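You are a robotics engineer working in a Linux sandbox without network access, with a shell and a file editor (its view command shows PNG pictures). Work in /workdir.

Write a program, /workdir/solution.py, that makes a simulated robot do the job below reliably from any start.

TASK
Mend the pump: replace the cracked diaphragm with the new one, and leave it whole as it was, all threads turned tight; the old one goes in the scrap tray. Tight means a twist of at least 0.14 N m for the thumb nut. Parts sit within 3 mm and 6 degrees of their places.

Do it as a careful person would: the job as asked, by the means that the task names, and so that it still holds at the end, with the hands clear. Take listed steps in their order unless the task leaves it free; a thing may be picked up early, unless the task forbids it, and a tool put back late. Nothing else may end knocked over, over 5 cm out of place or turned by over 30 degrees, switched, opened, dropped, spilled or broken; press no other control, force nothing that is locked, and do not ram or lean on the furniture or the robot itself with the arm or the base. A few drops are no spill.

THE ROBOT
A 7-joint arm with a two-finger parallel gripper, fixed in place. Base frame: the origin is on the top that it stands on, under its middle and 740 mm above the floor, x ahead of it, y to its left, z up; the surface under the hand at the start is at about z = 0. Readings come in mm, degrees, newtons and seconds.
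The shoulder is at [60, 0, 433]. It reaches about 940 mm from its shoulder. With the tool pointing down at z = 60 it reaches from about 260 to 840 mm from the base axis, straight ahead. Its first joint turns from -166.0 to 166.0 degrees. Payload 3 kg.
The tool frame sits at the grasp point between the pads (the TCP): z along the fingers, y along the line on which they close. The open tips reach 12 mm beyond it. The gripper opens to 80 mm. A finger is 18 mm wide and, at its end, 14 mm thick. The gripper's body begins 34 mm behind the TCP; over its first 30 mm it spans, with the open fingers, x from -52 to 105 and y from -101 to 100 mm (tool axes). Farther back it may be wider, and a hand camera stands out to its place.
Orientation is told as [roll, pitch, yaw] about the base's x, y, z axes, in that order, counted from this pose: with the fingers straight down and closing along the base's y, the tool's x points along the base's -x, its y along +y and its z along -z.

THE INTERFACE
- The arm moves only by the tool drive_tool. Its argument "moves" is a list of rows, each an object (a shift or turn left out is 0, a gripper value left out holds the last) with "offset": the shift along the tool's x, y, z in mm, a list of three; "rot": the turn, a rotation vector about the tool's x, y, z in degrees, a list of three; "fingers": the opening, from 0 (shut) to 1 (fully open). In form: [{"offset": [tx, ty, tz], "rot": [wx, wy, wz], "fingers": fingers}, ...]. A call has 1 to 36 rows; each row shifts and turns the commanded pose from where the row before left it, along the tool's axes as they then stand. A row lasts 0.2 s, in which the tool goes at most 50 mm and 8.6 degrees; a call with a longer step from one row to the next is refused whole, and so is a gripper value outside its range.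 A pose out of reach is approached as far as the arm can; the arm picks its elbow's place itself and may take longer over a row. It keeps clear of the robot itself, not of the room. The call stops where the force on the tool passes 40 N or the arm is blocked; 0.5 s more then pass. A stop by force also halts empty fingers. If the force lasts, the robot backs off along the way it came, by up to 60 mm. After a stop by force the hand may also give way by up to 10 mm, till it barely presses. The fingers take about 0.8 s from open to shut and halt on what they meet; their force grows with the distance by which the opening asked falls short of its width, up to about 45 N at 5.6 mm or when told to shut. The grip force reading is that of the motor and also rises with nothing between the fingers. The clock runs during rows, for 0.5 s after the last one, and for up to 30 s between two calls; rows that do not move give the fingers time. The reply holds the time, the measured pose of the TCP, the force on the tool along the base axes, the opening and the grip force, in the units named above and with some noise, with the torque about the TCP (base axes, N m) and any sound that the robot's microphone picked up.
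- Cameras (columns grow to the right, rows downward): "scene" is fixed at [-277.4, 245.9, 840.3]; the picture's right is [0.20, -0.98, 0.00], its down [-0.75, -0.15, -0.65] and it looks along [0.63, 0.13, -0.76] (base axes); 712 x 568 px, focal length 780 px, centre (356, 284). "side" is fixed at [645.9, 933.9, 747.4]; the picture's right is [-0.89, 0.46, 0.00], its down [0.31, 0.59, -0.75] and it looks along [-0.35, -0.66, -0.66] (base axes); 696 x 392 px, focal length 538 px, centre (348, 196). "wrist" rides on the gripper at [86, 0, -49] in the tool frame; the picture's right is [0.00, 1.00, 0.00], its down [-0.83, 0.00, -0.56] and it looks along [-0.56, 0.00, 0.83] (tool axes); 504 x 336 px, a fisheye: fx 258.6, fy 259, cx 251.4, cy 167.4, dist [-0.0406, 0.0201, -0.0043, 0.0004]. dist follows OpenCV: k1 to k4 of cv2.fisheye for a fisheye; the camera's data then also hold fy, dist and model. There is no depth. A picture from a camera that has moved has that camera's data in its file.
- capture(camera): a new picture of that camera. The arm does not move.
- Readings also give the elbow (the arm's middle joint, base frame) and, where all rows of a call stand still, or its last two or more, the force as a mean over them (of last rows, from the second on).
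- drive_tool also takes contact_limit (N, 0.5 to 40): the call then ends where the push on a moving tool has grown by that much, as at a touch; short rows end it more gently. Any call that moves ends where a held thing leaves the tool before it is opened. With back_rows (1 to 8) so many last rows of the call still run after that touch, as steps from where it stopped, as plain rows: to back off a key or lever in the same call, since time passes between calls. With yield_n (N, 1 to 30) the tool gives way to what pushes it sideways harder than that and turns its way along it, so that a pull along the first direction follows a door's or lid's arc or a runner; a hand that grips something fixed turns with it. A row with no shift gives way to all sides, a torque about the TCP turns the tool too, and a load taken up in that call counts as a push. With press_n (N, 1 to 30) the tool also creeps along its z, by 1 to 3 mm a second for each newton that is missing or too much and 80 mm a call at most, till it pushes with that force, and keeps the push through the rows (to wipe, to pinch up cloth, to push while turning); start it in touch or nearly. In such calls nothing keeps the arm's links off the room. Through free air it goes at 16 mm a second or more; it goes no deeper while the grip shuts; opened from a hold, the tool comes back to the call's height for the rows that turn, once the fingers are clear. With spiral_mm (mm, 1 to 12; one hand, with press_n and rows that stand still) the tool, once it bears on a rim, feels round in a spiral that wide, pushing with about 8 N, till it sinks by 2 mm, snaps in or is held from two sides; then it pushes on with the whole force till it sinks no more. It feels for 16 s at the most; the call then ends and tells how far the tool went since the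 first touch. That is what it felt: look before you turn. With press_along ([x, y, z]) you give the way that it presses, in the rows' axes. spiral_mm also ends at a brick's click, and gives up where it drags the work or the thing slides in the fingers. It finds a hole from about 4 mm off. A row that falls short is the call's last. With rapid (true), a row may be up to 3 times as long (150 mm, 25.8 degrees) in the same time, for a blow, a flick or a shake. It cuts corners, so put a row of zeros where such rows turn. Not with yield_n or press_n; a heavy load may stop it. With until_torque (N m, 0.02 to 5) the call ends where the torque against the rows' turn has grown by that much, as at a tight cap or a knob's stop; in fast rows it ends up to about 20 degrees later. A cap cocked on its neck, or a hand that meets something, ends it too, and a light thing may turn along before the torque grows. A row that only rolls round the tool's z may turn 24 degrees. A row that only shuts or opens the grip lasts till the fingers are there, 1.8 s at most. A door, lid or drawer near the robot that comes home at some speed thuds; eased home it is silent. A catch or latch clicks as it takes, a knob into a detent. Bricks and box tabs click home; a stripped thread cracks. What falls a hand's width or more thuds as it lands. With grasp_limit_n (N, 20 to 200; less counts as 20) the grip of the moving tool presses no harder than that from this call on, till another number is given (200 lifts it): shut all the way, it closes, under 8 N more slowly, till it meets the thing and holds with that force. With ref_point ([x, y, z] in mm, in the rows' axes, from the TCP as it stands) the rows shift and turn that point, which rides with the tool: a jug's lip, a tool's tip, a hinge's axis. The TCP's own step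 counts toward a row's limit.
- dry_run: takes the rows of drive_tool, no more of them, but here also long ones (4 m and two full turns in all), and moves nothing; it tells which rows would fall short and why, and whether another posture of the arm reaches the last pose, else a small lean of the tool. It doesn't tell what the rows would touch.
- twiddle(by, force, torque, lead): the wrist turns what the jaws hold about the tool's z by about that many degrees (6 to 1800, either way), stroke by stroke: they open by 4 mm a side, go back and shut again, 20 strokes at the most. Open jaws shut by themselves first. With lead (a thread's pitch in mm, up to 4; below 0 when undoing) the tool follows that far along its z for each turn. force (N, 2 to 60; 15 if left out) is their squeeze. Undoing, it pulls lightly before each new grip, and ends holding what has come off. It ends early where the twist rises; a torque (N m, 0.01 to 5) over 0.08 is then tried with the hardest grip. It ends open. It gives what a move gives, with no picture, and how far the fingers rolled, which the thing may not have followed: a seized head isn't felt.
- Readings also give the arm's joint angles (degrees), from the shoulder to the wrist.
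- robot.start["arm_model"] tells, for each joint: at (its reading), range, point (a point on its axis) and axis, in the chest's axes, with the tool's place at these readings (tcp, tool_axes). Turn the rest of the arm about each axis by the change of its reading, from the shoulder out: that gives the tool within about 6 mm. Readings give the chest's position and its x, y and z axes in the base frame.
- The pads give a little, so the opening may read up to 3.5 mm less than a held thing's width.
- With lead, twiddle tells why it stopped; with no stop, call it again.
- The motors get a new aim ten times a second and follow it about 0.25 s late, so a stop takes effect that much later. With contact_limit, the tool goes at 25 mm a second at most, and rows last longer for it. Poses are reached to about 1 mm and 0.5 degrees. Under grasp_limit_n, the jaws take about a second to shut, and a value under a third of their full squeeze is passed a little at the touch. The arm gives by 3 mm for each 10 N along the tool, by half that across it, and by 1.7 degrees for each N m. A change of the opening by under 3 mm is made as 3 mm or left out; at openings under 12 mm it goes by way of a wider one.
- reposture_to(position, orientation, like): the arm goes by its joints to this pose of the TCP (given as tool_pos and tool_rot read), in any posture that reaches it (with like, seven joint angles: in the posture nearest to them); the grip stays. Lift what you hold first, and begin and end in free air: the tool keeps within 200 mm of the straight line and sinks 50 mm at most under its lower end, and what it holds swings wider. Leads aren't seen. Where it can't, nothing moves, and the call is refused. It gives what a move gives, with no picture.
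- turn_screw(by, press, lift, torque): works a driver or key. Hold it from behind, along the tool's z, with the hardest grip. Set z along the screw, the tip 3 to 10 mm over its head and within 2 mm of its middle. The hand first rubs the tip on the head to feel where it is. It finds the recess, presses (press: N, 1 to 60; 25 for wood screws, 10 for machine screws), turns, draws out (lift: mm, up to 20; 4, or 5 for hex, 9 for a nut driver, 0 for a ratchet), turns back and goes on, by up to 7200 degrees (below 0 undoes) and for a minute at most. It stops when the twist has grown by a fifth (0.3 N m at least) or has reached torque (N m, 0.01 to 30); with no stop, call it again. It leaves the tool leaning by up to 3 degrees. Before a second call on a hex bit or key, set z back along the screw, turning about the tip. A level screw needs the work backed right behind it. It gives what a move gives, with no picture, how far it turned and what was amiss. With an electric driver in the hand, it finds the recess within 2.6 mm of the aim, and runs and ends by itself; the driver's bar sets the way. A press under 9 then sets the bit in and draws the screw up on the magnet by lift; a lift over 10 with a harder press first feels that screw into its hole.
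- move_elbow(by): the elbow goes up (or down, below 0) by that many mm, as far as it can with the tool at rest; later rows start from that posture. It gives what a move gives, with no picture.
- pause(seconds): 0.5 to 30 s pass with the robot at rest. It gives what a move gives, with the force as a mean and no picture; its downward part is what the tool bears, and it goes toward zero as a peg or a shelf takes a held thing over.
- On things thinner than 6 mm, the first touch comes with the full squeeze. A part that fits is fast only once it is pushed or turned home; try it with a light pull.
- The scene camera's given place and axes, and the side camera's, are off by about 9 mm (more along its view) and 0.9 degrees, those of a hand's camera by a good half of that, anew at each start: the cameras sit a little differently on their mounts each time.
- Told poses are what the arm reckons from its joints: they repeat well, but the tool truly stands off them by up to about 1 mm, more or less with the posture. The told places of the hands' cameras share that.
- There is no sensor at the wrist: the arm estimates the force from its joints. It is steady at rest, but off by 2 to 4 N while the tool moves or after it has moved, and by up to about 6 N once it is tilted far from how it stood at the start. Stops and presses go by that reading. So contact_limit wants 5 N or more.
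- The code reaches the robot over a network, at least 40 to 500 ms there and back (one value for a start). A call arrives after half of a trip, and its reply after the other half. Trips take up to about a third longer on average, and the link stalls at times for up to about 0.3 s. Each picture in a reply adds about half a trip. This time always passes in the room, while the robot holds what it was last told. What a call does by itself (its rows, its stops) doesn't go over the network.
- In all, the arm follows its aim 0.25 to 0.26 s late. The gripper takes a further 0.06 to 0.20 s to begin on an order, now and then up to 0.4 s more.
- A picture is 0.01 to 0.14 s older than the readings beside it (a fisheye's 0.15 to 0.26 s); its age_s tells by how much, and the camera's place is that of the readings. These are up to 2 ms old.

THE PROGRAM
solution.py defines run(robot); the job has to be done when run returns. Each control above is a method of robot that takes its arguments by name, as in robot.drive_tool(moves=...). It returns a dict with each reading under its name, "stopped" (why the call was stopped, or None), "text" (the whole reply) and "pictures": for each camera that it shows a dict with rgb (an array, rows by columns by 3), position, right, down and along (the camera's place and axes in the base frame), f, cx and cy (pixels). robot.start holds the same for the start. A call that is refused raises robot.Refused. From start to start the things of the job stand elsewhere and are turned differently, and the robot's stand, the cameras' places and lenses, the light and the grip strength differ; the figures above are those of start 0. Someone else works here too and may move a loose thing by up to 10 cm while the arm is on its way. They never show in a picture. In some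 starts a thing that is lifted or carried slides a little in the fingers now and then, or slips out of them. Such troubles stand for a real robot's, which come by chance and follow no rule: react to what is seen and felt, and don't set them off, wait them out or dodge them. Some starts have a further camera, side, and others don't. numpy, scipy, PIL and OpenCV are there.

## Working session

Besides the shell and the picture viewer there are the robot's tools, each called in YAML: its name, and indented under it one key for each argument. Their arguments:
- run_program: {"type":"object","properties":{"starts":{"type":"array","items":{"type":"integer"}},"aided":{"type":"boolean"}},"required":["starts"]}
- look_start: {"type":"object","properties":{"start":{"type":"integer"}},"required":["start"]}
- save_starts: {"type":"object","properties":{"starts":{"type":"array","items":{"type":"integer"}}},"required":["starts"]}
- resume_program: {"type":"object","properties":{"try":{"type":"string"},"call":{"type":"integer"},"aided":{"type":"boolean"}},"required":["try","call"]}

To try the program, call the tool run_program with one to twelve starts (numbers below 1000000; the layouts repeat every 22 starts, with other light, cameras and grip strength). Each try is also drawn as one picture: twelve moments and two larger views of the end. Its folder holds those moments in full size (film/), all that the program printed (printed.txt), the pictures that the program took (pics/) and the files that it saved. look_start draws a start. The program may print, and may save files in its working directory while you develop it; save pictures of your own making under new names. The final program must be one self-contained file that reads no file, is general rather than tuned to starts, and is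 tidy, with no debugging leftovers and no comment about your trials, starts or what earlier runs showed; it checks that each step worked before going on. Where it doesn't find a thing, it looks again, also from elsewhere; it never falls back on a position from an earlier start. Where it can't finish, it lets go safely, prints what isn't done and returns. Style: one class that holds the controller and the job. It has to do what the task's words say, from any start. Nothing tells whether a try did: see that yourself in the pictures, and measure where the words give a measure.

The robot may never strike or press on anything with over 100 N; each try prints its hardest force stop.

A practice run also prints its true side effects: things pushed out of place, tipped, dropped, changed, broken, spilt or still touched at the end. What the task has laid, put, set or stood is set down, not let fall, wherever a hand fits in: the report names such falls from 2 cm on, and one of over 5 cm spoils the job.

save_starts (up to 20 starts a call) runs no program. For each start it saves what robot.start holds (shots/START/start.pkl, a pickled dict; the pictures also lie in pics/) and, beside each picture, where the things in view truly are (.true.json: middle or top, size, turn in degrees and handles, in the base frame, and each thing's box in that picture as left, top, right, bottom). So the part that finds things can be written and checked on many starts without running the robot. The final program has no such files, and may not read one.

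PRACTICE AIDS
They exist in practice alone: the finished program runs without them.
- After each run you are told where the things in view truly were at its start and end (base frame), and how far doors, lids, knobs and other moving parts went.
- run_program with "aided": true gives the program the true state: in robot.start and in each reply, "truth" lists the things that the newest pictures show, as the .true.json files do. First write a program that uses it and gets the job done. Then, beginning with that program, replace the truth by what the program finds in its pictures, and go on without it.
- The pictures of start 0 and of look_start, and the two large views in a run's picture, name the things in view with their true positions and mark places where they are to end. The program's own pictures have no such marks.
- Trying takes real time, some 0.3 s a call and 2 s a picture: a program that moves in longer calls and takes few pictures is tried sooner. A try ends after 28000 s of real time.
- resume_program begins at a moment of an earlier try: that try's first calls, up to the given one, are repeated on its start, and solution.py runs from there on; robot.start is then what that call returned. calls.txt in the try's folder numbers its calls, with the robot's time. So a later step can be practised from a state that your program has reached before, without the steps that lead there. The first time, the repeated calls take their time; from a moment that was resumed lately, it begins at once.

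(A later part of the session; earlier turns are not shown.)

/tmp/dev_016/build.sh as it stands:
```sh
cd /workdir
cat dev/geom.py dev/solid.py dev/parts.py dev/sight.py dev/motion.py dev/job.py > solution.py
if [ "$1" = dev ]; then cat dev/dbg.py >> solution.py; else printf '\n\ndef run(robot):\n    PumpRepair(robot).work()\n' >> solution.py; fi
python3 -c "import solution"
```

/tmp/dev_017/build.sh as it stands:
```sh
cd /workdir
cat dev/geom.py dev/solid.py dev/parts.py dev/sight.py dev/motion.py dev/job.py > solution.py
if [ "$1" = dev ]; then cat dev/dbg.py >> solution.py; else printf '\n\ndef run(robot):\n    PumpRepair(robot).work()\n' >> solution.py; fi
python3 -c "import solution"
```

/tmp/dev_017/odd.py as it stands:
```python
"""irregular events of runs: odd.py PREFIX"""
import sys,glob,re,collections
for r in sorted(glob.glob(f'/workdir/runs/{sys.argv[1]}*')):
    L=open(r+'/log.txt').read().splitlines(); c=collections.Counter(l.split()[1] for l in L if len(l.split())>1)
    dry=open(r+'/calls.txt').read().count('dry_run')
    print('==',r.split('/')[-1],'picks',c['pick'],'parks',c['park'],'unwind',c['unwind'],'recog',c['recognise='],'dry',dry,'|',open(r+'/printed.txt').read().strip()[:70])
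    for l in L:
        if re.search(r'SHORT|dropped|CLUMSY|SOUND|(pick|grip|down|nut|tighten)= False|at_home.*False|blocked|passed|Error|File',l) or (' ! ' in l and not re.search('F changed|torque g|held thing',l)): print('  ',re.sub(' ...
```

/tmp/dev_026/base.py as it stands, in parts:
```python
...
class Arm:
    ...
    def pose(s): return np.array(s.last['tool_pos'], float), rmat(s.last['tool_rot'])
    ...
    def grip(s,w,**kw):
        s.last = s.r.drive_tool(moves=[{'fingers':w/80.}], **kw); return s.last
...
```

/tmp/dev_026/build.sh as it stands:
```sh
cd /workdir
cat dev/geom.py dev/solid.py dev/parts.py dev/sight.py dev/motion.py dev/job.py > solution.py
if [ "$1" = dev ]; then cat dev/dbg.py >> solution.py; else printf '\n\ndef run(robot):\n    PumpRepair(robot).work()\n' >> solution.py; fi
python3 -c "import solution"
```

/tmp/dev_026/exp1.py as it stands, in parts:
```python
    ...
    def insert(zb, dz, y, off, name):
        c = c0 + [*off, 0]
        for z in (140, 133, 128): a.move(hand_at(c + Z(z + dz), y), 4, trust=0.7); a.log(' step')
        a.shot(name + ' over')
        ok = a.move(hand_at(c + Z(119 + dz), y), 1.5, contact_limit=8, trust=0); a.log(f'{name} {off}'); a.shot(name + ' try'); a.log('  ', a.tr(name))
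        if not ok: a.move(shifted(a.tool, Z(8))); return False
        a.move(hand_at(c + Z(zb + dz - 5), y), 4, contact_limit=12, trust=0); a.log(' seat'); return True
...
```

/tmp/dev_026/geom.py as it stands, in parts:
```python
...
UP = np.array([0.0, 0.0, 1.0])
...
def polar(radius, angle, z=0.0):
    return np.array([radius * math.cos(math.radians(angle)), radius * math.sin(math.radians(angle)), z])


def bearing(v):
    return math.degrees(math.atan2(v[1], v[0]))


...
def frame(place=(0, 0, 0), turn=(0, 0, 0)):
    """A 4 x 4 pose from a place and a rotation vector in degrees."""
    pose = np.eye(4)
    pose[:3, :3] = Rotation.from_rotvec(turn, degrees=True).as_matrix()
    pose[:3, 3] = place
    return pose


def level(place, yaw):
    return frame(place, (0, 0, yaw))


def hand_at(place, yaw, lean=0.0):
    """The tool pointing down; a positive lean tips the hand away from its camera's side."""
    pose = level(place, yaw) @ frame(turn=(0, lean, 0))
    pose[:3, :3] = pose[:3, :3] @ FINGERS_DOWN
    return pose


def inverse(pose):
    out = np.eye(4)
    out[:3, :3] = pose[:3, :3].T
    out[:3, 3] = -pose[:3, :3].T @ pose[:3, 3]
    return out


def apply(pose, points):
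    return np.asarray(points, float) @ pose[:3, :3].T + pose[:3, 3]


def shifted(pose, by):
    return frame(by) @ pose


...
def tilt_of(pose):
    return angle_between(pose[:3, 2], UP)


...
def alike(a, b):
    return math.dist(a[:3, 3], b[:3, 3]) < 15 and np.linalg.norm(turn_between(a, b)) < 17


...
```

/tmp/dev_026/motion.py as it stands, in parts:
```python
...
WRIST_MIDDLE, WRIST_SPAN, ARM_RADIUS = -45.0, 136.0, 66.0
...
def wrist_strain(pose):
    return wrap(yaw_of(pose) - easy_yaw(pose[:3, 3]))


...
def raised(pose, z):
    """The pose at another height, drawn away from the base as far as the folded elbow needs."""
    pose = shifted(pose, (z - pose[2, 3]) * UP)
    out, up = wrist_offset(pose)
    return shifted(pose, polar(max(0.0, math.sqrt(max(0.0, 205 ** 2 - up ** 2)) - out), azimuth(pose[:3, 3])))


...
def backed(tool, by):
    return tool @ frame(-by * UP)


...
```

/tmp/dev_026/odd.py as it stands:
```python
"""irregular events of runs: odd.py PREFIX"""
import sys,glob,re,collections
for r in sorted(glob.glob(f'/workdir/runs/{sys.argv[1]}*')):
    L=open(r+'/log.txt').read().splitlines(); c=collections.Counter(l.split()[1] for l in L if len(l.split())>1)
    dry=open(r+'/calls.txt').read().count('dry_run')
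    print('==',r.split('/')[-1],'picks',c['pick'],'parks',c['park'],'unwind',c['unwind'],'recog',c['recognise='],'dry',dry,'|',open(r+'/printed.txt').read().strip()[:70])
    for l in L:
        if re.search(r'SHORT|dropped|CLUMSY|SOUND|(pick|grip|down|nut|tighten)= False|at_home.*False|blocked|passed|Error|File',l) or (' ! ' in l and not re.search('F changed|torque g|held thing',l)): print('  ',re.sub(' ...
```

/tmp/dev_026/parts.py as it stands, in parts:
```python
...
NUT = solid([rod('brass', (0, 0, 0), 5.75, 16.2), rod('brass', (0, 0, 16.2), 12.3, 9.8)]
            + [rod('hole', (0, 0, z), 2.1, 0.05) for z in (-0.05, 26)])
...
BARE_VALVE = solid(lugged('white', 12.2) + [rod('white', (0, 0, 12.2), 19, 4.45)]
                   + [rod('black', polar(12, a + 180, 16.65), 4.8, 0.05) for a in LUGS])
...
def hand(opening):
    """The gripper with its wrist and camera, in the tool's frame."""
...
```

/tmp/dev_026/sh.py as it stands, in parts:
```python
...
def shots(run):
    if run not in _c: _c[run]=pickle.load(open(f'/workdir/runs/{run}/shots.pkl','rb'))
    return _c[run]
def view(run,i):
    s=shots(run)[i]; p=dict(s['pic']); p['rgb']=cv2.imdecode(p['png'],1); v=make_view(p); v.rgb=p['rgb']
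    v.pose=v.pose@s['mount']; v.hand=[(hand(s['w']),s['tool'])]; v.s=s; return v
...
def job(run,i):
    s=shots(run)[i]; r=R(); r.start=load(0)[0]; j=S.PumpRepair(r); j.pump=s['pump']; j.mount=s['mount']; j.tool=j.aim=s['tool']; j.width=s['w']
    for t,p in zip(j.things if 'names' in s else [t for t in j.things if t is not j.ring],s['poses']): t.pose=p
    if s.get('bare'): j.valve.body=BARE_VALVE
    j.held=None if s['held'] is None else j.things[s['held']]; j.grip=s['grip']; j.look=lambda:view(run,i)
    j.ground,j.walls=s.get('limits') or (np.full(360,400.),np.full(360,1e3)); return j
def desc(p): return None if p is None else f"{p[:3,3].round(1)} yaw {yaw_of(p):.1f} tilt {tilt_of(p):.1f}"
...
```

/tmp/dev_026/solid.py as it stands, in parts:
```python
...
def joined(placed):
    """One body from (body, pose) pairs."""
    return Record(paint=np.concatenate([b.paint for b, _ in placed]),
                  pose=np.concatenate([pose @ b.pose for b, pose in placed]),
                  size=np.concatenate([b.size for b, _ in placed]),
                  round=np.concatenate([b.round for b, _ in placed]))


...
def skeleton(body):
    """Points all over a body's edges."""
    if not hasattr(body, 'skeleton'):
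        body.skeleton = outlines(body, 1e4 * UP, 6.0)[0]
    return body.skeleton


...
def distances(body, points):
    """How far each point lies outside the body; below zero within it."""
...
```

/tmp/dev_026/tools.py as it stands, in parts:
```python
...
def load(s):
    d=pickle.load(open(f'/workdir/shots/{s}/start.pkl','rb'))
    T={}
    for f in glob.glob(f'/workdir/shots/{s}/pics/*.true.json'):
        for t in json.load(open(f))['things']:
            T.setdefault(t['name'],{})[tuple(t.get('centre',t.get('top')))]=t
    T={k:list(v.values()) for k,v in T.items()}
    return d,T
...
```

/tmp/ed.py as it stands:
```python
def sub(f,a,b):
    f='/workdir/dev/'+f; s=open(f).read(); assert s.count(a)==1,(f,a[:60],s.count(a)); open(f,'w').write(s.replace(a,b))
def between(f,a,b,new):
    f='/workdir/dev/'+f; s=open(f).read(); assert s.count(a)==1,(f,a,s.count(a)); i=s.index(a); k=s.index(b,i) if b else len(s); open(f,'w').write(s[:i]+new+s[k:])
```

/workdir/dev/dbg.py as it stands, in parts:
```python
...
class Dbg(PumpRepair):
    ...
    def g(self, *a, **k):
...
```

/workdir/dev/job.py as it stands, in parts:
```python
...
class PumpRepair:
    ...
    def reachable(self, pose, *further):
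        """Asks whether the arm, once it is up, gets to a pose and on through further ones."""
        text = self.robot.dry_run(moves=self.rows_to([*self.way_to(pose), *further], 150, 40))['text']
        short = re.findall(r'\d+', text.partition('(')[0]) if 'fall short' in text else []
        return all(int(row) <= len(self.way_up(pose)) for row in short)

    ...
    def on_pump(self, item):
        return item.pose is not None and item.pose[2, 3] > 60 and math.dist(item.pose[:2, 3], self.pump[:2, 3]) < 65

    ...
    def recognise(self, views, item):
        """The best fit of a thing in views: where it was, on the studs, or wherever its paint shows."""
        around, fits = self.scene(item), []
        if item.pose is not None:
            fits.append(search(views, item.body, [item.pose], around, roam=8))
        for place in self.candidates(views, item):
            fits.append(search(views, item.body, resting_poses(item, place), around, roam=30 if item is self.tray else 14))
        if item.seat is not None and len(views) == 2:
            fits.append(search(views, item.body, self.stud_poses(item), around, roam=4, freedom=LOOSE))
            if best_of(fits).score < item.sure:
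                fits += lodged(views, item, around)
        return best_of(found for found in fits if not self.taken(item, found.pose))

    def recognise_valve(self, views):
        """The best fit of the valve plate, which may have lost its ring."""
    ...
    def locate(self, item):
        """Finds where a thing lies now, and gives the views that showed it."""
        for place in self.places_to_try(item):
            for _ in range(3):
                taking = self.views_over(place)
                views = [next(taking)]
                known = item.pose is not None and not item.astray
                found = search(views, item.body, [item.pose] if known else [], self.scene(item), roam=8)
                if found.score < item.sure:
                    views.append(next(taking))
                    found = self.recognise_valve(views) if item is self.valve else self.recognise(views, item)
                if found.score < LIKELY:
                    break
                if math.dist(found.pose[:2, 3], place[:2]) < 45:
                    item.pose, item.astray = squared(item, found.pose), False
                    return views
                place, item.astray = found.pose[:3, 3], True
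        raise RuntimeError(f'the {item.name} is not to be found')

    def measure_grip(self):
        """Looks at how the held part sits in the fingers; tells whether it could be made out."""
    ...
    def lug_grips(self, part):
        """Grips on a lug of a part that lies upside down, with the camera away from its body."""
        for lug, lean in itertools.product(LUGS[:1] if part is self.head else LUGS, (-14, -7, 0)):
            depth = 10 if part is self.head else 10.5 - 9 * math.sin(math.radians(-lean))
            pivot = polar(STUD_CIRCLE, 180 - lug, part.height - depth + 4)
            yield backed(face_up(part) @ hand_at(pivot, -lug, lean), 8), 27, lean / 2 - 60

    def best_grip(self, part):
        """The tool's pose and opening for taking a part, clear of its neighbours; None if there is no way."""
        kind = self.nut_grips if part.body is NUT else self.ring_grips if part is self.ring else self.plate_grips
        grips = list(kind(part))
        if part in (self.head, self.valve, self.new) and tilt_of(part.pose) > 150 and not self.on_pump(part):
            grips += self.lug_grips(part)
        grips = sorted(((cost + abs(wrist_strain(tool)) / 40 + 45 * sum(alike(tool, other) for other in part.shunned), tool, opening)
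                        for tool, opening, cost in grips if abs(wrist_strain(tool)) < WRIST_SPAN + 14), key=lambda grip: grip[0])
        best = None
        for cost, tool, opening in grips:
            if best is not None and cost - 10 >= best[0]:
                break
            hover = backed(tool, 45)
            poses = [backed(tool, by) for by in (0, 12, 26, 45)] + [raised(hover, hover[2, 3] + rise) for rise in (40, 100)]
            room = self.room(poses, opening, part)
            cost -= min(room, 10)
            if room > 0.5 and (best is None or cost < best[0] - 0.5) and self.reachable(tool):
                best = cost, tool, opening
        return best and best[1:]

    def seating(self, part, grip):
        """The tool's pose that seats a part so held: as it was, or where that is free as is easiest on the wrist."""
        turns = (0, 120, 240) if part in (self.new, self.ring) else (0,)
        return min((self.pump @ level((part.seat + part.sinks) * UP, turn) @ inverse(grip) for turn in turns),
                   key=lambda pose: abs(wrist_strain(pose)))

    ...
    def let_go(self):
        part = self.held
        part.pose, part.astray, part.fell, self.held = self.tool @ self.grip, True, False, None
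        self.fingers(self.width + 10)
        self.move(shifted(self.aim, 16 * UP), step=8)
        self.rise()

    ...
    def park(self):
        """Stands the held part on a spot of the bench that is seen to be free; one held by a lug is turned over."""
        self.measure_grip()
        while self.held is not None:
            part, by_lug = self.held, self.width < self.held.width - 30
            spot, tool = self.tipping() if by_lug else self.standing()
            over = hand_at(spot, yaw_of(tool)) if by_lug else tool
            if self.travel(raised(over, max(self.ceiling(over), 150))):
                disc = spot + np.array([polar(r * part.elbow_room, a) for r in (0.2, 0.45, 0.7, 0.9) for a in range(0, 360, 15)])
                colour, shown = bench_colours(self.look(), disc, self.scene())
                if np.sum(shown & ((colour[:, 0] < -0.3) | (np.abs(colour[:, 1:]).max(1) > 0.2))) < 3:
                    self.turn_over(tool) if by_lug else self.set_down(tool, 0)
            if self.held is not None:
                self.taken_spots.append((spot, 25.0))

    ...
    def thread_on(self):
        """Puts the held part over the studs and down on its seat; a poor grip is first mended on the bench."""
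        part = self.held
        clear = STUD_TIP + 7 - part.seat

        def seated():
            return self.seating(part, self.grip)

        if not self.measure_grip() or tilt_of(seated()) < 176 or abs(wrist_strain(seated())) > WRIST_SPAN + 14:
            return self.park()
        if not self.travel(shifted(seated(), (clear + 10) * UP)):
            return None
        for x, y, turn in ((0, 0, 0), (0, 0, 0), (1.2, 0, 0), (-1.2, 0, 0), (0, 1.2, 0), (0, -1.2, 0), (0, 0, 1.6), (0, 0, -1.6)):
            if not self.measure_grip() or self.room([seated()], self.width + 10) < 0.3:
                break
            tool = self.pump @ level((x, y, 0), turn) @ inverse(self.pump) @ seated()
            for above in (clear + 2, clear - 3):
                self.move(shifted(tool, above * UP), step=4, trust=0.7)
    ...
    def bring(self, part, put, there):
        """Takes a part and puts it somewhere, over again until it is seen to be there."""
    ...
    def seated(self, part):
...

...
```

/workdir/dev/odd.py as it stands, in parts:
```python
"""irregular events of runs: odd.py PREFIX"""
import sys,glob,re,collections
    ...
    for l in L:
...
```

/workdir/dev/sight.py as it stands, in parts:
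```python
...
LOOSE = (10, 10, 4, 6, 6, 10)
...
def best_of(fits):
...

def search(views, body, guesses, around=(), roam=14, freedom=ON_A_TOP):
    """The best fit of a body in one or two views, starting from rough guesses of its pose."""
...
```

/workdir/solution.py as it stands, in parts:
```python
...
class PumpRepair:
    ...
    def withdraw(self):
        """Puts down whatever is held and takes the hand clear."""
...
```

View /workdir/v/m.png

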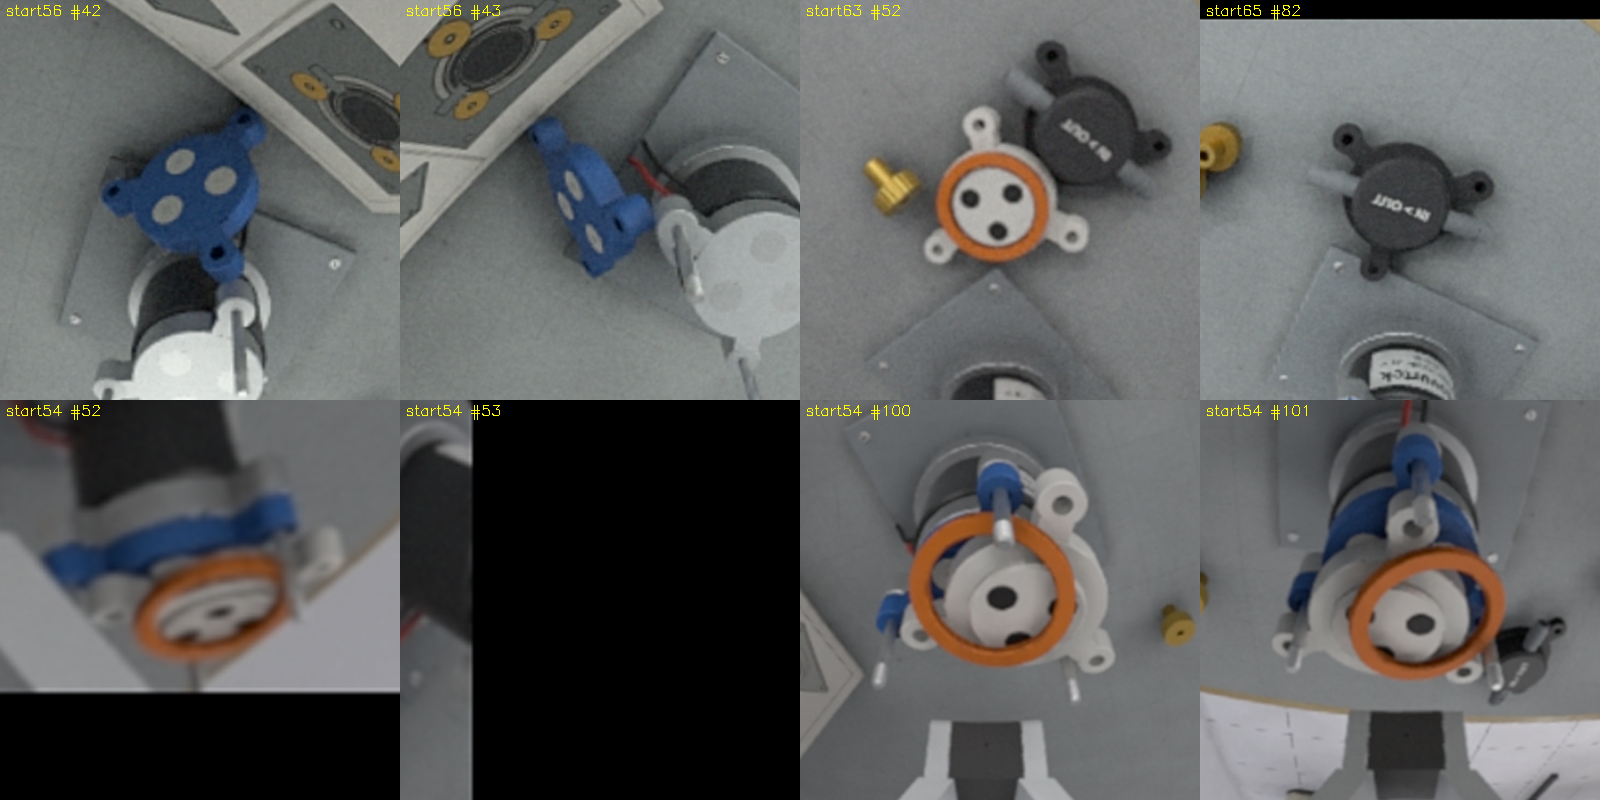

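```bash
cd /workdir && python3 - <<'E'
import sys; sys.path.insert(0,'/tmp')
from ed import *
between('job.py',"    def best_grip","    def seating",'''    def odd_grips(self, part):
        """Grips across any round piece of a part, for one that lies too awkwardly for the usual ones."""
        body = joined([(part.body, part.pose)])
        for k in np.flatnonzero(body.round & (body.size[:, 2] > 5)):
            radius, _, length = body.size[k]
            for turn, lean, depth in itertools.product(range(0, 360, 30), (0, 14, -14, 28, -28, 42), (6, 9, 12)):
                across = body.pose[k, :3, :3] @ polar(1, turn)
                slope = math.degrees(math.asin(np.clip(across[2], -1, 1)))
                tool = hand_at(apply(body.pose[k], length / 2 * UP), bearing(across) - 90) @ frame(turn=(-slope, 0, 0))
                tool = backed(tool @ frame(turn=(0, lean, 0)), depth)
                if abs(slope) < 40 and distances(hand(round(2 * radius + 4)), apply(inverse(tool) @ part.pose, skeleton(part.body))).min() > 1:
                    yield tool, 2 * radius + 12, abs(slope) + 0.5 * abs(lean) + depth - radius / 2

    def choose(self, part, grips):
        """Of grips with their openings and costs, the best that is clear of the part's neighbours and within reach."""
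        grips = sorted(((cost + abs(wrist_strain(tool)) / 40 + 45 * sum(alike(tool, other) for other in part.shunned), tool, opening)
                        for tool, opening, cost in grips if abs(wrist_strain(tool)) < WRIST_SPAN + 14), key=lambda grip: grip[0])
        best = None
        for cost, tool, opening in grips:
            if best is not None and cost - 10 >= best[0]:
                break
            hover = backed(tool, 45)
            poses = [backed(tool, by) for by in (0, 12, 26, 45)] + [raised(hover, hover[2, 3] + rise) for rise in (40, 100)]
            room = self.room(poses, opening, part)
            cost -= min(room, 10)
            if room > 0.5 and (best is None or cost < best[0] - 0.5) and self.reachable(tool):
                best = cost, tool, opening
        return best and best[1:]

    def best_grip(self, part):
        """The tool's pose and opening for taking a part; None if there is no way."""
        kind = self.nut_grips if part.body is NUT else self.ring_grips if part is self.ring else self.plate_grips
        grips = list(kind(part))
        if part in (self.head, self.valve, self.new) and tilt_of(part.pose) > 150 and not self.on_pump(part):
            grips += self.lug_grips(part)
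        return self.choose(part, grips) or self.choose(part, self.odd_grips(part))

''')
sub('job.py','''            if best_of(fits).score < item.sure:
''','''            if best_of(fits).score < item.sure:
                between = [self.pump @ level(item.seat * UP, turn) for turn in np.arange(0, item.repeat, 10)]
                fits.append(search(views, item.body, between, around, roam=24, freedom=LOOSE))
''')
sub('job.py',"place, item.astray = found.pose[:3, 3], True","place, item.pose, item.astray = found.pose[:3, 3], found.pose, True")
sub('job.py',"part, by_lug = self.held, self.width < self.held.width - 30","part = self.held\n            by_lug = self.width < part.width - 30 and tilt_of(self.grip) < 20 and self.grip[0, 3] < -35")
sub('job.py',"        if not self.measure_grip() or tilt_of(seated()) < 176 or abs(wrist_strain(seated())) > WRIST_SPAN + 14:\n","        if (not self.measure_grip() or self.width < part.width - 15 or tilt_of(seated()) < 176\n                or abs(wrist_strain(seated())) > WRIST_SPAN + 14):\n")
E
sh dev/build.sh dev && cat > /tmp/t20.py <<'E'
import sys; sys.path.insert(0,'/workdir/dev')
from sh import *
import time
for R,ii,name in (('027_start56',(42,43),'new'),('027_start63',(52,),'valve'),('027_start65',(82,83),'head'),('027_start54',(100,101),'valve'),('027_start54',(54,55),'valve'),('027_start54',(58,59),'valve'),('027_start54',(50,51),'valve')):
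    j=job(R,ii[0]); j.joints=[0]*7; p=getattr(j,name); V=[view(R,i) for i in ii]; t=time.time()
    if len(V)==2:
        if R.endswith('54'): p.pose=level((470,308,0),-135)
        f=j.recognise_valve(V) if name=='valve' else j.recognise(V,p); p.pose=f.pose; print(R,ii,round(f.score,2),round(f.weight),desc(f.pose),j.valve.body is BARE_VALVE,round(time.time()-t,1))
    t=time.time(); g=j.best_grip(p); print('   grip',g and (desc(g[0]),g[1],(inverse(g[0])@p.pose)[:3,3]),round(time.time()-t,1))
E
python3 /tmp/t20.py; python3 dev/sh.py 027_start54 "[50,51,54,55,71,72]" 1.2 3
```

```text
027_start56 (42, 43) 0.87 170 [457.  353.4  26.7] yaw -256.5 tilt 60.3 False 5.6
   grip None 1.1
   grip ('[454.6  34.9  25.3] yaw -268.2 tilt 169.5', np.float64(68.8), array([ 0.86,  0.  , 18.04])) 1.6
027_start65 (82, 83) 0.69 148 [339.  296.2   0. ] yaw 52.3 tilt 0.0 True 24.2
   grip ('[339.  296.2  23.2] yaw -187.7 tilt 180.0', np.float64(58.6), array([ 0.  ,  0.  , 23.15])) 1.7
027_start54 (100, 101) 0.7 191 [461.8 320.3  92.4] yaw -19.9 tilt 0.2 True 49.3
   grip ('[461.9 320.3 106.6] yaw 70.1 tilt 179.8', 70.0, array([ 0. ,  0. , 14.2])) 0.1
027_start54 (54, 55) 0.73 193 [461.9 320.9  92.5] yaw -140.1 tilt 0.3 True 44.5
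   grip ('[462.  320.8 106.7] yaw 9.9 tilt 179.7', 70.0, array([ 0. , -0. , 14.2])) 0.1
027_start54 (58, 59) 0.55 18 [464.1 288.   97.8] yaw -75.8 tilt 16.8 True 13.3
   grip ('[457.1 251.4 119.6] yaw 74.2 tilt 171.7', np.float64(27.0), array([-37.15,   0.  ,  22.03])) 1.1
027_start54 (50, 51) 0.74 181 [461.8 320.2  92.2] yaw -139.7 tilt 0.7 True 38.5
   grip ('[461.9 320.2 106.4] yaw 10.4 tilt 179.3', 70.0, array([-0. , -0. , 14.2])) 0.1
```

View /workdir/v/m.png

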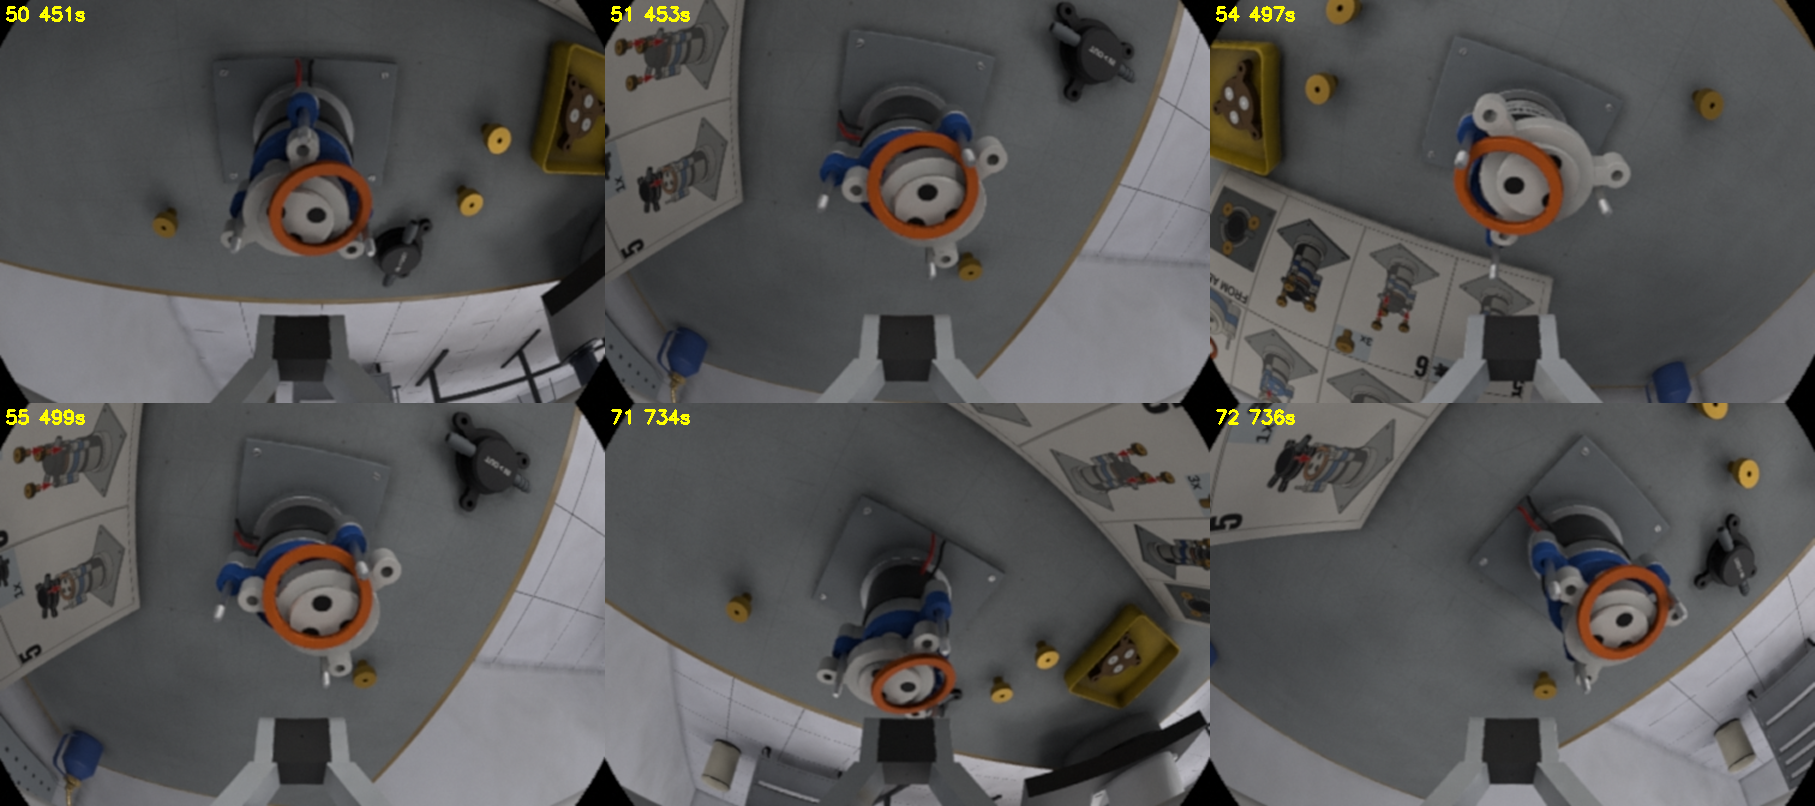

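```bash
cd /workdir && sed -i 's/^CLUMSY = .*/CLUMSY = 0.0/' dev/dbg.py && for x in "54 450.5" "63 448.5" "65 700.5"; do set -- $x; awk -v t=$2 '$2<=t{l=$0} END{print l}' runs/027_start$1/calls.txt; done
cat > dev/res.py <<'E'
"""res.py 'python body' RUN:SHOT ... -> appends a resume harness to solution.py; the state is chosen by the robot's time"""
import sys,pickle,textwrap
body=sys.argv[1]; L=lambda x: None if x is None else x.round(4).tolist(); sts=[]
for a in sys.argv[2:]:
    run,i=a.split(':'); s=pickle.load(open(f'/workdir/runs/{run}/shots.pkl','rb'))[int(i)]
    sts.append(dict(t=float(s['tag'][:-1]),pump=L(s['pump']),mount=L(s['mount']),poses=[L(p) for p in s['poses']],limits=[L(x) for x in s['limits']],bare=s.get('bare')))
open('/workdir/solution.py','a').write(f'''
_STS = {sts!r}
def _work(self):
    _ST = min(_STS, key=lambda s: abs(s['t'] - self.reply['time']))
    A = lambda x: None if x is None else np.array(x)
    self.pump, self.mount = A(_ST['pump']), A(_ST['mount']); self.ground, self.walls = map(A, _ST['limits'])
    for t, p in zip(self.things, _ST['poses']): t.pose = A(p)
    if _ST['bare']: self.valve.body = BARE_VALVE
    try:
{textwrap.indent(body,"        ")}
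    except RuntimeError as e: print(e)
    self.withdraw()
Dbg.work = _work
''')
E
sh dev/build.sh dev && python3 dev/res.py '
self.valve.astray = True
for part in (self.valve, self.ring, self.head):
    if part is self.ring:
        self.valve.body, part.pose = BARE_VALVE, shifted(self.pump, part.seat * UP)
    self.bring(part, self.thread_on, self.seated)
' 027_start54:50 027_start63:52 027_start65:82; python3 -c "
import pickle
for r,i in (('54',50),('63',52),('65',82)): print(pickle.load(open(f'runs/027_start{r}/shots.pkl','rb'))[i]['tag'])"
```

```text
225 450.1 s drive_tool
216 447.6 s capture
323 700.2 s drive_tool
451s
449s
703s
```

resume_program:
  try: "027_start54"
  call: 225
  aided: true

```text
start 54: the program crashed; ended at 450 s after 0 calls; force stops 0; side effects: none; picture: runs/028_start54/film.png
truly, at the start (base frame, mm): new diaphragm middle [603.0, 481.0, 6.0], turned -31.0 degrees; valve plate middle [477.0, 301.0, 100.0], turned -135.0 degrees; seal ring middle [470.0, 307.0, 107.0], turned -135.0 degrees; pump head middle [477.0, 301.0, 121.0], turned -135.0 degrees; thumb nut middle [499.0, 279.0, 131.0], turned -135.0 degrees; thumb nut middle [481.0, 346.0, 131.0], turned -135.0 degrees; thumb nut middle [432.0, 297.0, 131.0], turned -135.0 degrees; cracked diaphragm middle [477.0, 301.0, 86.0], turned -135.0 degrees; scrap top [293.0, 60.0, 4.0], turned -132.0 degrees; leaflet middle [558.0, 59.0, 133.0], turned -137.0 degrees
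truly, at the end (base frame, mm): new diaphragm middle [474.0, 317.0, 86.0], turned -15.0 degrees; valve plate middle [469.0, 313.0, 100.0], turned -140.0 degrees; seal ring middle [459.0, 305.0, 108.0], turned -152.0 degrees; pump head middle [312.0, 336.0, 12.0], turned -51.0 degrees; thumb nut middle [317.0, 238.0, 13.0], turned -38.0 degrees; thumb nut middle [499.0, 465.0, 13.0], turned 110.0 degrees; thumb nut middle [359.0, 185.0, 13.0], turned -57.0 degrees; cracked diaphragm middle [301.0, 66.0, 10.0], turned 152.0 degrees; scrap top [293.0, 60.0, 4.0], turned -132.0 degrees; leaflet middle [558.0, 59.0, 133.0], turned -137.0 degrees; scrap tray middle [293.0, 60.0, 14.0], turned -132.0 degrees
Traceback (most recent call last):
  File "solution.py", line 1661, in run
    job = Dbg(robot)
  File "solution.py", line 1594, in __init__
    self.logf = open('log.txt', 'w'); self.shots = []; self.depth = 0; self.drops = 0; self.rng = np.random.default_rng(int(np.asarray(robot.start['pictures']['wrist']['rgb'], float).sum()))
                                                                                                                                       ~~~~~~~~~~~~~~~~~~~~~~~^^^^^^^^^
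KeyError: 'wrist'
```

```bash
cd /workdir && sed -i "s/np.random.default_rng(int(np.asarray(robot.start\['pictures'\]\['wrist'\]\['rgb'\], float).sum()))/np.random.default_rng(sum(int(np.asarray(p['rgb'], float).sum()) for p in robot.start['pictures'].values()))/" dev/dbg.py && cat > /tmp/body1.txt <<'E'

self.valve.astray = True
for part in (self.valve, self.ring, self.head):
    if part is self.ring:
        self.valve.body, part.pose = BARE_VALVE, shifted(self.pump, part.seat * UP)
    self.bring(part, self.thread_on, self.seated)
E
sh dev/build.sh dev && python3 dev/res.py "$(cat /tmp/body1.txt)" 027_start54:50 027_start63:52 027_start65:82
```

```text
(no output)
```

resume_program:
  try: "027_start54"
  call: 225
  aided: true

```text
start 54: the program ran to its end; ended at 678 s after 132 calls; force stops 1, the hardest at 40 N; side effects: none; picture: runs/029_start54/film.png
truly, at the start (base frame, mm): new diaphragm middle [603.0, 481.0, 6.0], turned -31.0 degrees; valve plate middle [477.0, 301.0, 100.0], turned -135.0 degrees; seal ring middle [470.0, 307.0, 107.0], turned -135.0 degrees; pump head middle [477.0, 301.0, 121.0], turned -135.0 degrees; thumb nut middle [499.0, 279.0, 131.0], turned -135.0 degrees; thumb nut middle [481.0, 346.0, 131.0], turned -135.0 degrees; thumb nut middle [432.0, 297.0, 131.0], turned -135.0 degrees; cracked diaphragm middle [477.0, 301.0, 86.0], turned -135.0 degrees; scrap top [293.0, 60.0, 4.0], turned -132.0 degrees; leaflet middle [558.0, 59.0, 133.0], turned -137.0 degrees
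truly, at the end (base frame, mm): new diaphragm middle [474.0, 317.0, 86.0], turned -15.0 degrees; valve plate middle [478.0, 301.0, 100.0], turned -135.0 degrees; seal ring middle [471.0, 308.0, 107.0], turned -137.0 degrees; pump head middle [477.0, 301.0, 121.0], turned -135.0 degrees; thumb nut middle [317.0, 238.0, 13.0], turned -38.0 degrees; thumb nut middle [499.0, 465.0, 13.0], turned 110.0 degrees; thumb nut middle [359.0, 185.0, 13.0], turned -57.0 degrees; cracked diaphragm middle [301.0, 66.0, 10.0], turned 152.0 degrees; scrap top [293.0, 60.0, 4.0], turned -132.0 degrees; leaflet middle [558.0, 59.0, 133.0], turned -137.0 degrees; scrap tray middle [293.0, 60.0, 14.0], turned -132.0 degrees
```

resume_program:
  try: "027_start63"
  call: 215
  aided: true

```text
start 63: the program ran to its end; ended at 581 s after 97 calls; force stops 0; side effects: none; picture: runs/030_start63/film.png
truly, at the start (base frame, mm): new diaphragm middle [301.0, 222.0, 6.0], turned 71.0 degrees; valve plate middle [350.0, 125.0, 100.0], turned 0.0 degrees; seal ring middle [350.0, 115.0, 107.0], turned 0.0 degrees; pump head middle [350.0, 125.0, 121.0], turned 0.0 degrees; thumb nut middle [350.0, 155.0, 131.0], turned 0.0 degrees; thumb nut middle [315.0, 95.0, 131.0], turned 0.0 degrees; thumb nut middle [385.0, 95.0, 131.0], turned 0.0 degrees; cracked diaphragm middle [350.0, 125.0, 86.0], turned 0.0 degrees; scrap top [650.0, 165.0, 4.0], turned 3.0 degrees
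truly, at the end (base frame, mm): new diaphragm middle [342.0, 110.0, 86.0], turned 120.0 degrees; valve plate middle [351.0, 125.0, 100.0], turned 0.0 degrees; seal ring middle [351.0, 116.0, 107.0], turned -1.0 degrees; pump head middle [350.0, 124.0, 121.0], turned 0.0 degrees; thumb nut middle [496.0, 192.0, 13.0], turned 70.0 degrees; thumb nut middle [496.0, 249.0, 13.0], turned 149.0 degrees; thumb nut middle [494.0, 70.0, 10.0], turned 117.0 degrees; cracked diaphragm middle [644.0, 173.0, 10.0], turned 31.0 degrees; scrap top [650.0, 165.0, 4.0], turned 3.0 degrees; leaflet middle [340.0, 441.0, 133.0], turned 5.0 degrees; scrap tray middle [650.0, 165.0, 14.0], turned 3.0 degrees
```

resume_program:
  try: "027_start65"
  call: 323
  aided: true

```text
start 65: the program ran to its end; ended at 845 s after 69 calls; force stops 0; side effects: none; picture: runs/031_start65/film.png
truly, at the start (base frame, mm): new diaphragm middle [313.0, 432.0, 6.0], turned -94.0 degrees; valve plate middle [230.0, 336.0, 100.0], turned 45.0 degrees; pump head middle [230.0, 336.0, 121.0], turned 45.0 degrees; thumb nut middle [209.0, 357.0, 131.0], turned 45.0 degrees; thumb nut middle [226.0, 290.0, 131.0], turned 45.0 degrees; thumb nut middle [275.0, 339.0, 131.0], turned 45.0 degrees; cracked diaphragm middle [230.0, 336.0, 86.0], turned 45.0 degrees; scrap top [414.0, 576.0, 4.0], turned 48.0 degrees; leaflet middle [85.0, 644.0, 133.0], turned 41.0 degrees; scrap tray middle [414.0, 576.0, 14.0], turned 48.0 degrees
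truly, at the end (base frame, mm): new diaphragm middle [234.0, 319.0, 86.0], turned 165.0 degrees; valve plate middle [230.0, 336.0, 100.0], turned 45.0 degrees; pump head middle [231.0, 335.0, 121.0], turned 45.0 degrees; thumb nut middle [388.0, 396.0, 13.0], turned 113.0 degrees; thumb nut middle [69.0, 329.0, 13.0], turned 158.0 degrees; thumb nut middle [397.0, 375.0, 13.0], turned -98.0 degrees; cracked diaphragm middle [403.0, 578.0, 10.0], turned 74.0 degrees; scrap top [414.0, 576.0, 4.0], turned 48.0 degrees; leaflet middle [85.0, 644.0, 133.0], turned 41.0 degrees; scrap tray middle [414.0, 576.0, 14.0], turned 48.0 degrees
```

```bash
cd /workdir; cat runs/029_start54/log.txt | cut -c1-125; python3 dev/odd.py 030 | cut -c1-125; python3 dev/odd.py 027 | grep -v SOUND | grep -v dropped | cut -c1-110 | head -110
```

```text
450 bring valve  
453  recognise= #0#1 valve 0.42(459.8,308.7,94.0 y-42.6 t15.0) 
453  recognise= #0#1 valve 0.71(461.7,320.6,92.2 y-19.6 t0.6) 
453  locate= valve #0#1 (461.7,320.6,92.2 y-139.6 t0.0)
488  at_home= valve (469.3,307.6,92.0 y-135.2 t0.0) #2#3 False 0.70(461.9,320.2,92.4 y-140.0 t0.4)
488  pick valve #0#1
488   best_grip= valve (461.9,320.1,106.6 y10.0 t0.4v) 70 
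498   ! [462.7, 320.6, 118.2] 10 w 70.0 q 1 30 row 6: F changed by 
500  pick= False wNone
504  recognise= #5#6 valve 0.53(461.7,321.5,92.4 y-138.3 t0.4) 
504  recognise= #5#6 valve 0.76(461.7,321.5,92.4 y-138.3 t0.4) 
504  locate= valve #5#6 (461.7,321.5,92.4 y-138.3 t0.0)
536  at_home= valve (469.3,307.6,92.0 y-135.2 t0.0) #7#8 False 0.70(462.0,321.8,92.0 y-138.2 t0.3)
536  pick valve #5#6
536   best_grip= valve (462.0,321.7,106.2 y71.8 t0.3v) 70 
548  thread_on
548   measure_grip= True #10 (-0.7,0.5,15.2 y-151.0 t0.9v) w55.8
551   measure_grip= True #11 (-1.5,0.5,15.6 y-149.6 t1.2v) w55.8
559   ! [470.4, 306.4, 107.4] 75 w 55.8 q 13 -25 row 8: F changed by 
564  locate= valve #12 (469.4,306.9,91.9 y-134.7 t0.0)
569  at_home= valve (469.3,307.6,92.0 y-135.2 t0.0) #13#14 True 0.85(469.5,306.9,92.0 y-134.8 t0.4)
569 bring seal  
573  recognise= #15#16 seal 1.00(350.1,271.2,0.0 y-0.0 t0.0) 
577  recognise= #17#18 seal 1.00(350.4,271.1,0.0 y-0.1 t0.0) 
577  locate= seal #17#18 (350.4,271.1,0.0 y-0.1 t0.0)
577  pick seal #17#18
577   best_grip= seal (362.4,250.3,12.7 y29.9 t0.0v) 20 
589  thread_on
589   measure_grip= True #20 (0.0,23.9,11.5 y29.7 t0.9v) w6.3
594   measure_grip= True #21 (-2.0,24.2,11.8 y29.7 t0.6v) w6.3
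594   park
594    measure_grip= True #22 (-1.9,24.4,11.7 y29.7 t0.3v) w6.3
597    set_down (595.7,434.7,11.7 y85.6 t0.3v) 0
599     measure_grip= True #24 (-1.9,24.6,12.0 y29.7 t0.4v) w6.3
602     ! [595.3, 434.1, 12.3] 86 w 6.3 q 17 -32 row 7: F passed its limit at 40 N (the readings are from aft
608  locate= seal #25 (571.2,435.5,0.0 y56.1 t0.0)
608  pick seal #25
608   best_grip= seal (547.3,437.1,12.7 y86.1 t0.0v) 20 
618  thread_on
618   measure_grip= True #27 (-1.3,-22.7,14.6 y29.9 t0.7v) w6.3
621   measure_grip= True #28 (-2.5,-22.9,14.5 y29.9 t1.0v) w6.3
634  locate= seal #29 (470.9,306.8,105.5 y-255.6 t0.0)
640  at_home= seal (469.3,307.6,104.0 y-135.2 t0.0) #30#31 True 0.98(470.2,307.7,104.7 y-247.8 t0.7)
640 bring pump  
643  locate= pump #32 (303.2,329.7,0.0 y-51.6 t0.0)
643  pick pump #32
643   best_grip= pump (303.2,329.7,13.5 y-261.6 t0.0v) 70 
654  thread_on
654   measure_grip= True #34 (-0.7,0.9,13.6 y-210.0 t0.9v) w55.8
659   measure_grip= True #35 (-0.2,0.7,13.7 y-210.0 t0.2v) w55.4
666   ! [470.1, 307.3, 122.6] 15 w 55.4 q 12 35 row 4: F changed by 
670  locate= pump #36 (469.5,308.5,108.9 y-135.2 t0.0)
674  at_home= pump (469.3,307.6,109.0 y-135.2 t0.0) #37#38 True 0.73(468.6,308.0,109.1 y-135.1 t1.1)
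674 withdraw
== 030_start63 picks 4 parks 1 unwind 0 recog 4 dry 18 | 
   532 pick= False w55.5
== 027_start44 picks 10 parks 5 unwind 0 recog 9 dry 29 | The pump is mended.
   448 CLUMSY valve plate [204.1, 306.2, 152.0]
== 027_start45 picks 12 parks 7 unwind 1 recog 13 dry 20 | The pump is mended.
   256 CLUMSY thumb nut [426.4, 398.3, 85.2]
   257 set_down= False 
   306 CLUMSY valve plate [284.4, 452.5, 151.2]
   424 CLUMSY new diaphragm [236.1, 399.4, 155.6]
   566 CLUMSY thumb nut [208.0, 429.3, 147.5]
   654 start_nut= False 
== 027_start46 picks 13 parks 8 unwind 0 recog 11 dry 35 | The pump is mended.
   188 CLUMSY thumb nut [319.9, 239.7, 56.5]
   190 set_down= False 
   302 CLUMSY pump head [463.9, 472.7, 45.9]
   304 set_down= False 
   568 start_nut= False 
   612 start_nut= False 
   647 start_nut= False 
== 027_start48 picks 17 parks 11 unwind 2 recog 17 dry 39 | The pump is mended.
   270 CLUMSY thumb nut [367.7, 266.7, 165.8]
   360 CLUMSY valve plate [553.1, 346.6, 70.2]
   361 set_down= False 
   460 CLUMSY new diaphragm [340.1, 237.3, 153.9]
   619 start_nut= False 
   675 start_nut= False 
   710 start_nut= False 
   752 start_nut= False 
   788 start_nut= False 
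   989 CLUMSY thumb nut [345.0, 267.3, 146.8]
== 027_start50 picks 13 parks 8 unwind 4 recog 14 dry 24 | The pump is mended.
   96 CLUMSY thumb nut [506.5, 58.6, 57.9]
   98 set_down= False 
   319 pick= False w55.7
   558 start_nut= False 
   587 CLUMSY thumb nut [476.7, 221.4, 57.4]
   589 set_down= False 
   589 start_nut= False 
   625 start_nut= False 
   729 ! [315.0, 95.5, 149.4] -163 w 24.2 q 163 -208 SHORT
   737 CLUMSY thumb nut [328.7, 100.5, 176.6]
   738 start_nut= False 
   790 ! [316.1, 95.2, 147.7] -168 w 33.7 q 164 -209 SHORT
   792 ! [320.6, 97.2, 160.9] -168 w 33.7 q 126 -197 SHORT
   820 ! [320.5, 97.0, 160.3] -164 w 34.1 q 129 -203 SHORT
   953 ! [318.2, 95.7, 155.5] -168 w 34.3 q 147 -199 SHORT
   954 ! [319.6, 96.2, 158.4] -168 w 34.3 q 134 -198 SHORT
   958 ! [341.0, 107.7, 285.3] -168 w 34.3 q 44 -197 SHORT
== 027_start52 picks 11 parks 5 unwind 0 recog 11 dry 134 | The pump is mended.
   320 CLUMSY pump head [289.1, 287.0, 45.5]
   322 set_down= False 
   490 CLUMSY new diaphragm [404.6, 363.4, 152.1]
   596 pick= False w55.5
== 027_start54 picks 7 parks 6 unwind 2 recog 52 dry 13 | Stopped: the valve plate lies where the hand cannot 
   178 CLUMSY thumb nut [485.6, 392.0, 177.6]
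   205 CLUMSY thumb nut [498.7, 474.3, 181.3]
   449 CLUMSY valve plate [470.3, 308.3, 154.1]
   1124 at_home= valve (469.3,307.6,92.0 y-135.2 t0.0) #100#101 False 0.53(461.6,322.6,89.6 y-140.6 t128.8)
== 027_start56 picks 5 parks 5 unwind 1 recog 9 dry 21 | Stopped: the new diaphragm lies where the hand cannot
   276 CLUMSY pump head [234.6, 401.1, 45.6]
   278 set_down= False 
   372 CLUMSY new diaphragm [428.2, 413.1, 153.2]
== 027_start58 picks 11 parks 7 unwind 1 recog 11 dry 24 | The pump is mended.
   294 CLUMSY pump head [592.0, 333.3, 150.7]
   840 CLUMSY thumb nut [431.4, 296.9, 147.5]
== 027_start60 picks 14 parks 8 unwind 0 recog 10 dry 23 | The pump is mended.
   620 CLUMSY thumb nut [442.6, -94.2, 177.5]
   622 start_nut= False 
   664 start_nut= False 
   700 start_nut= False 
   732 CLUMSY thumb nut [416.3, -106.0, 149.5]
   827 start_nut= False 
   844 CLUMSY thumb nut [566.2, -138.1, 178.6]
   845 start_nut= False 
   880 CLUMSY thumb nut [484.5, -104.8, 148.3]
== 027_start63 picks 6 parks 5 unwind 0 recog 14 dry 13 | Stopped: the valve plate lies where the hand cannot 
   173 CLUMSY thumb nut [389.2, 87.4, 177.2]
   258 CLUMSY thumb nut [506.1, 60.2, 57.0]
   259 set_down= False 
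   304 CLUMSY valve plate [571.5, -2.5, 149.6]
   383 CLUMSY cracked diaphragm [650.4, 166.8, 161.2]
   384 set_down= False 
== 027_start65 picks 10 parks 7 unwind 0 recog 16 dry 20 | Stopped: the pump head lies where the hand cannot t
   290 CLUMSY thumb nut [401.3, 330.0, 57.7]
   291 set_down= False 
   324 CLUMSY pump head [396.5, 282.6, 150.2]
   393 ! [-25.5, 311.9, 29.1] 150 w 55.7 q 6 54 SHORT
   393 set_down= False 
   475 CLUMSY new diaphragm [266.9, 377.6, 153.7]
   601 CLUMSY new diaphragm [255.5, 486.9, 150.7]
```

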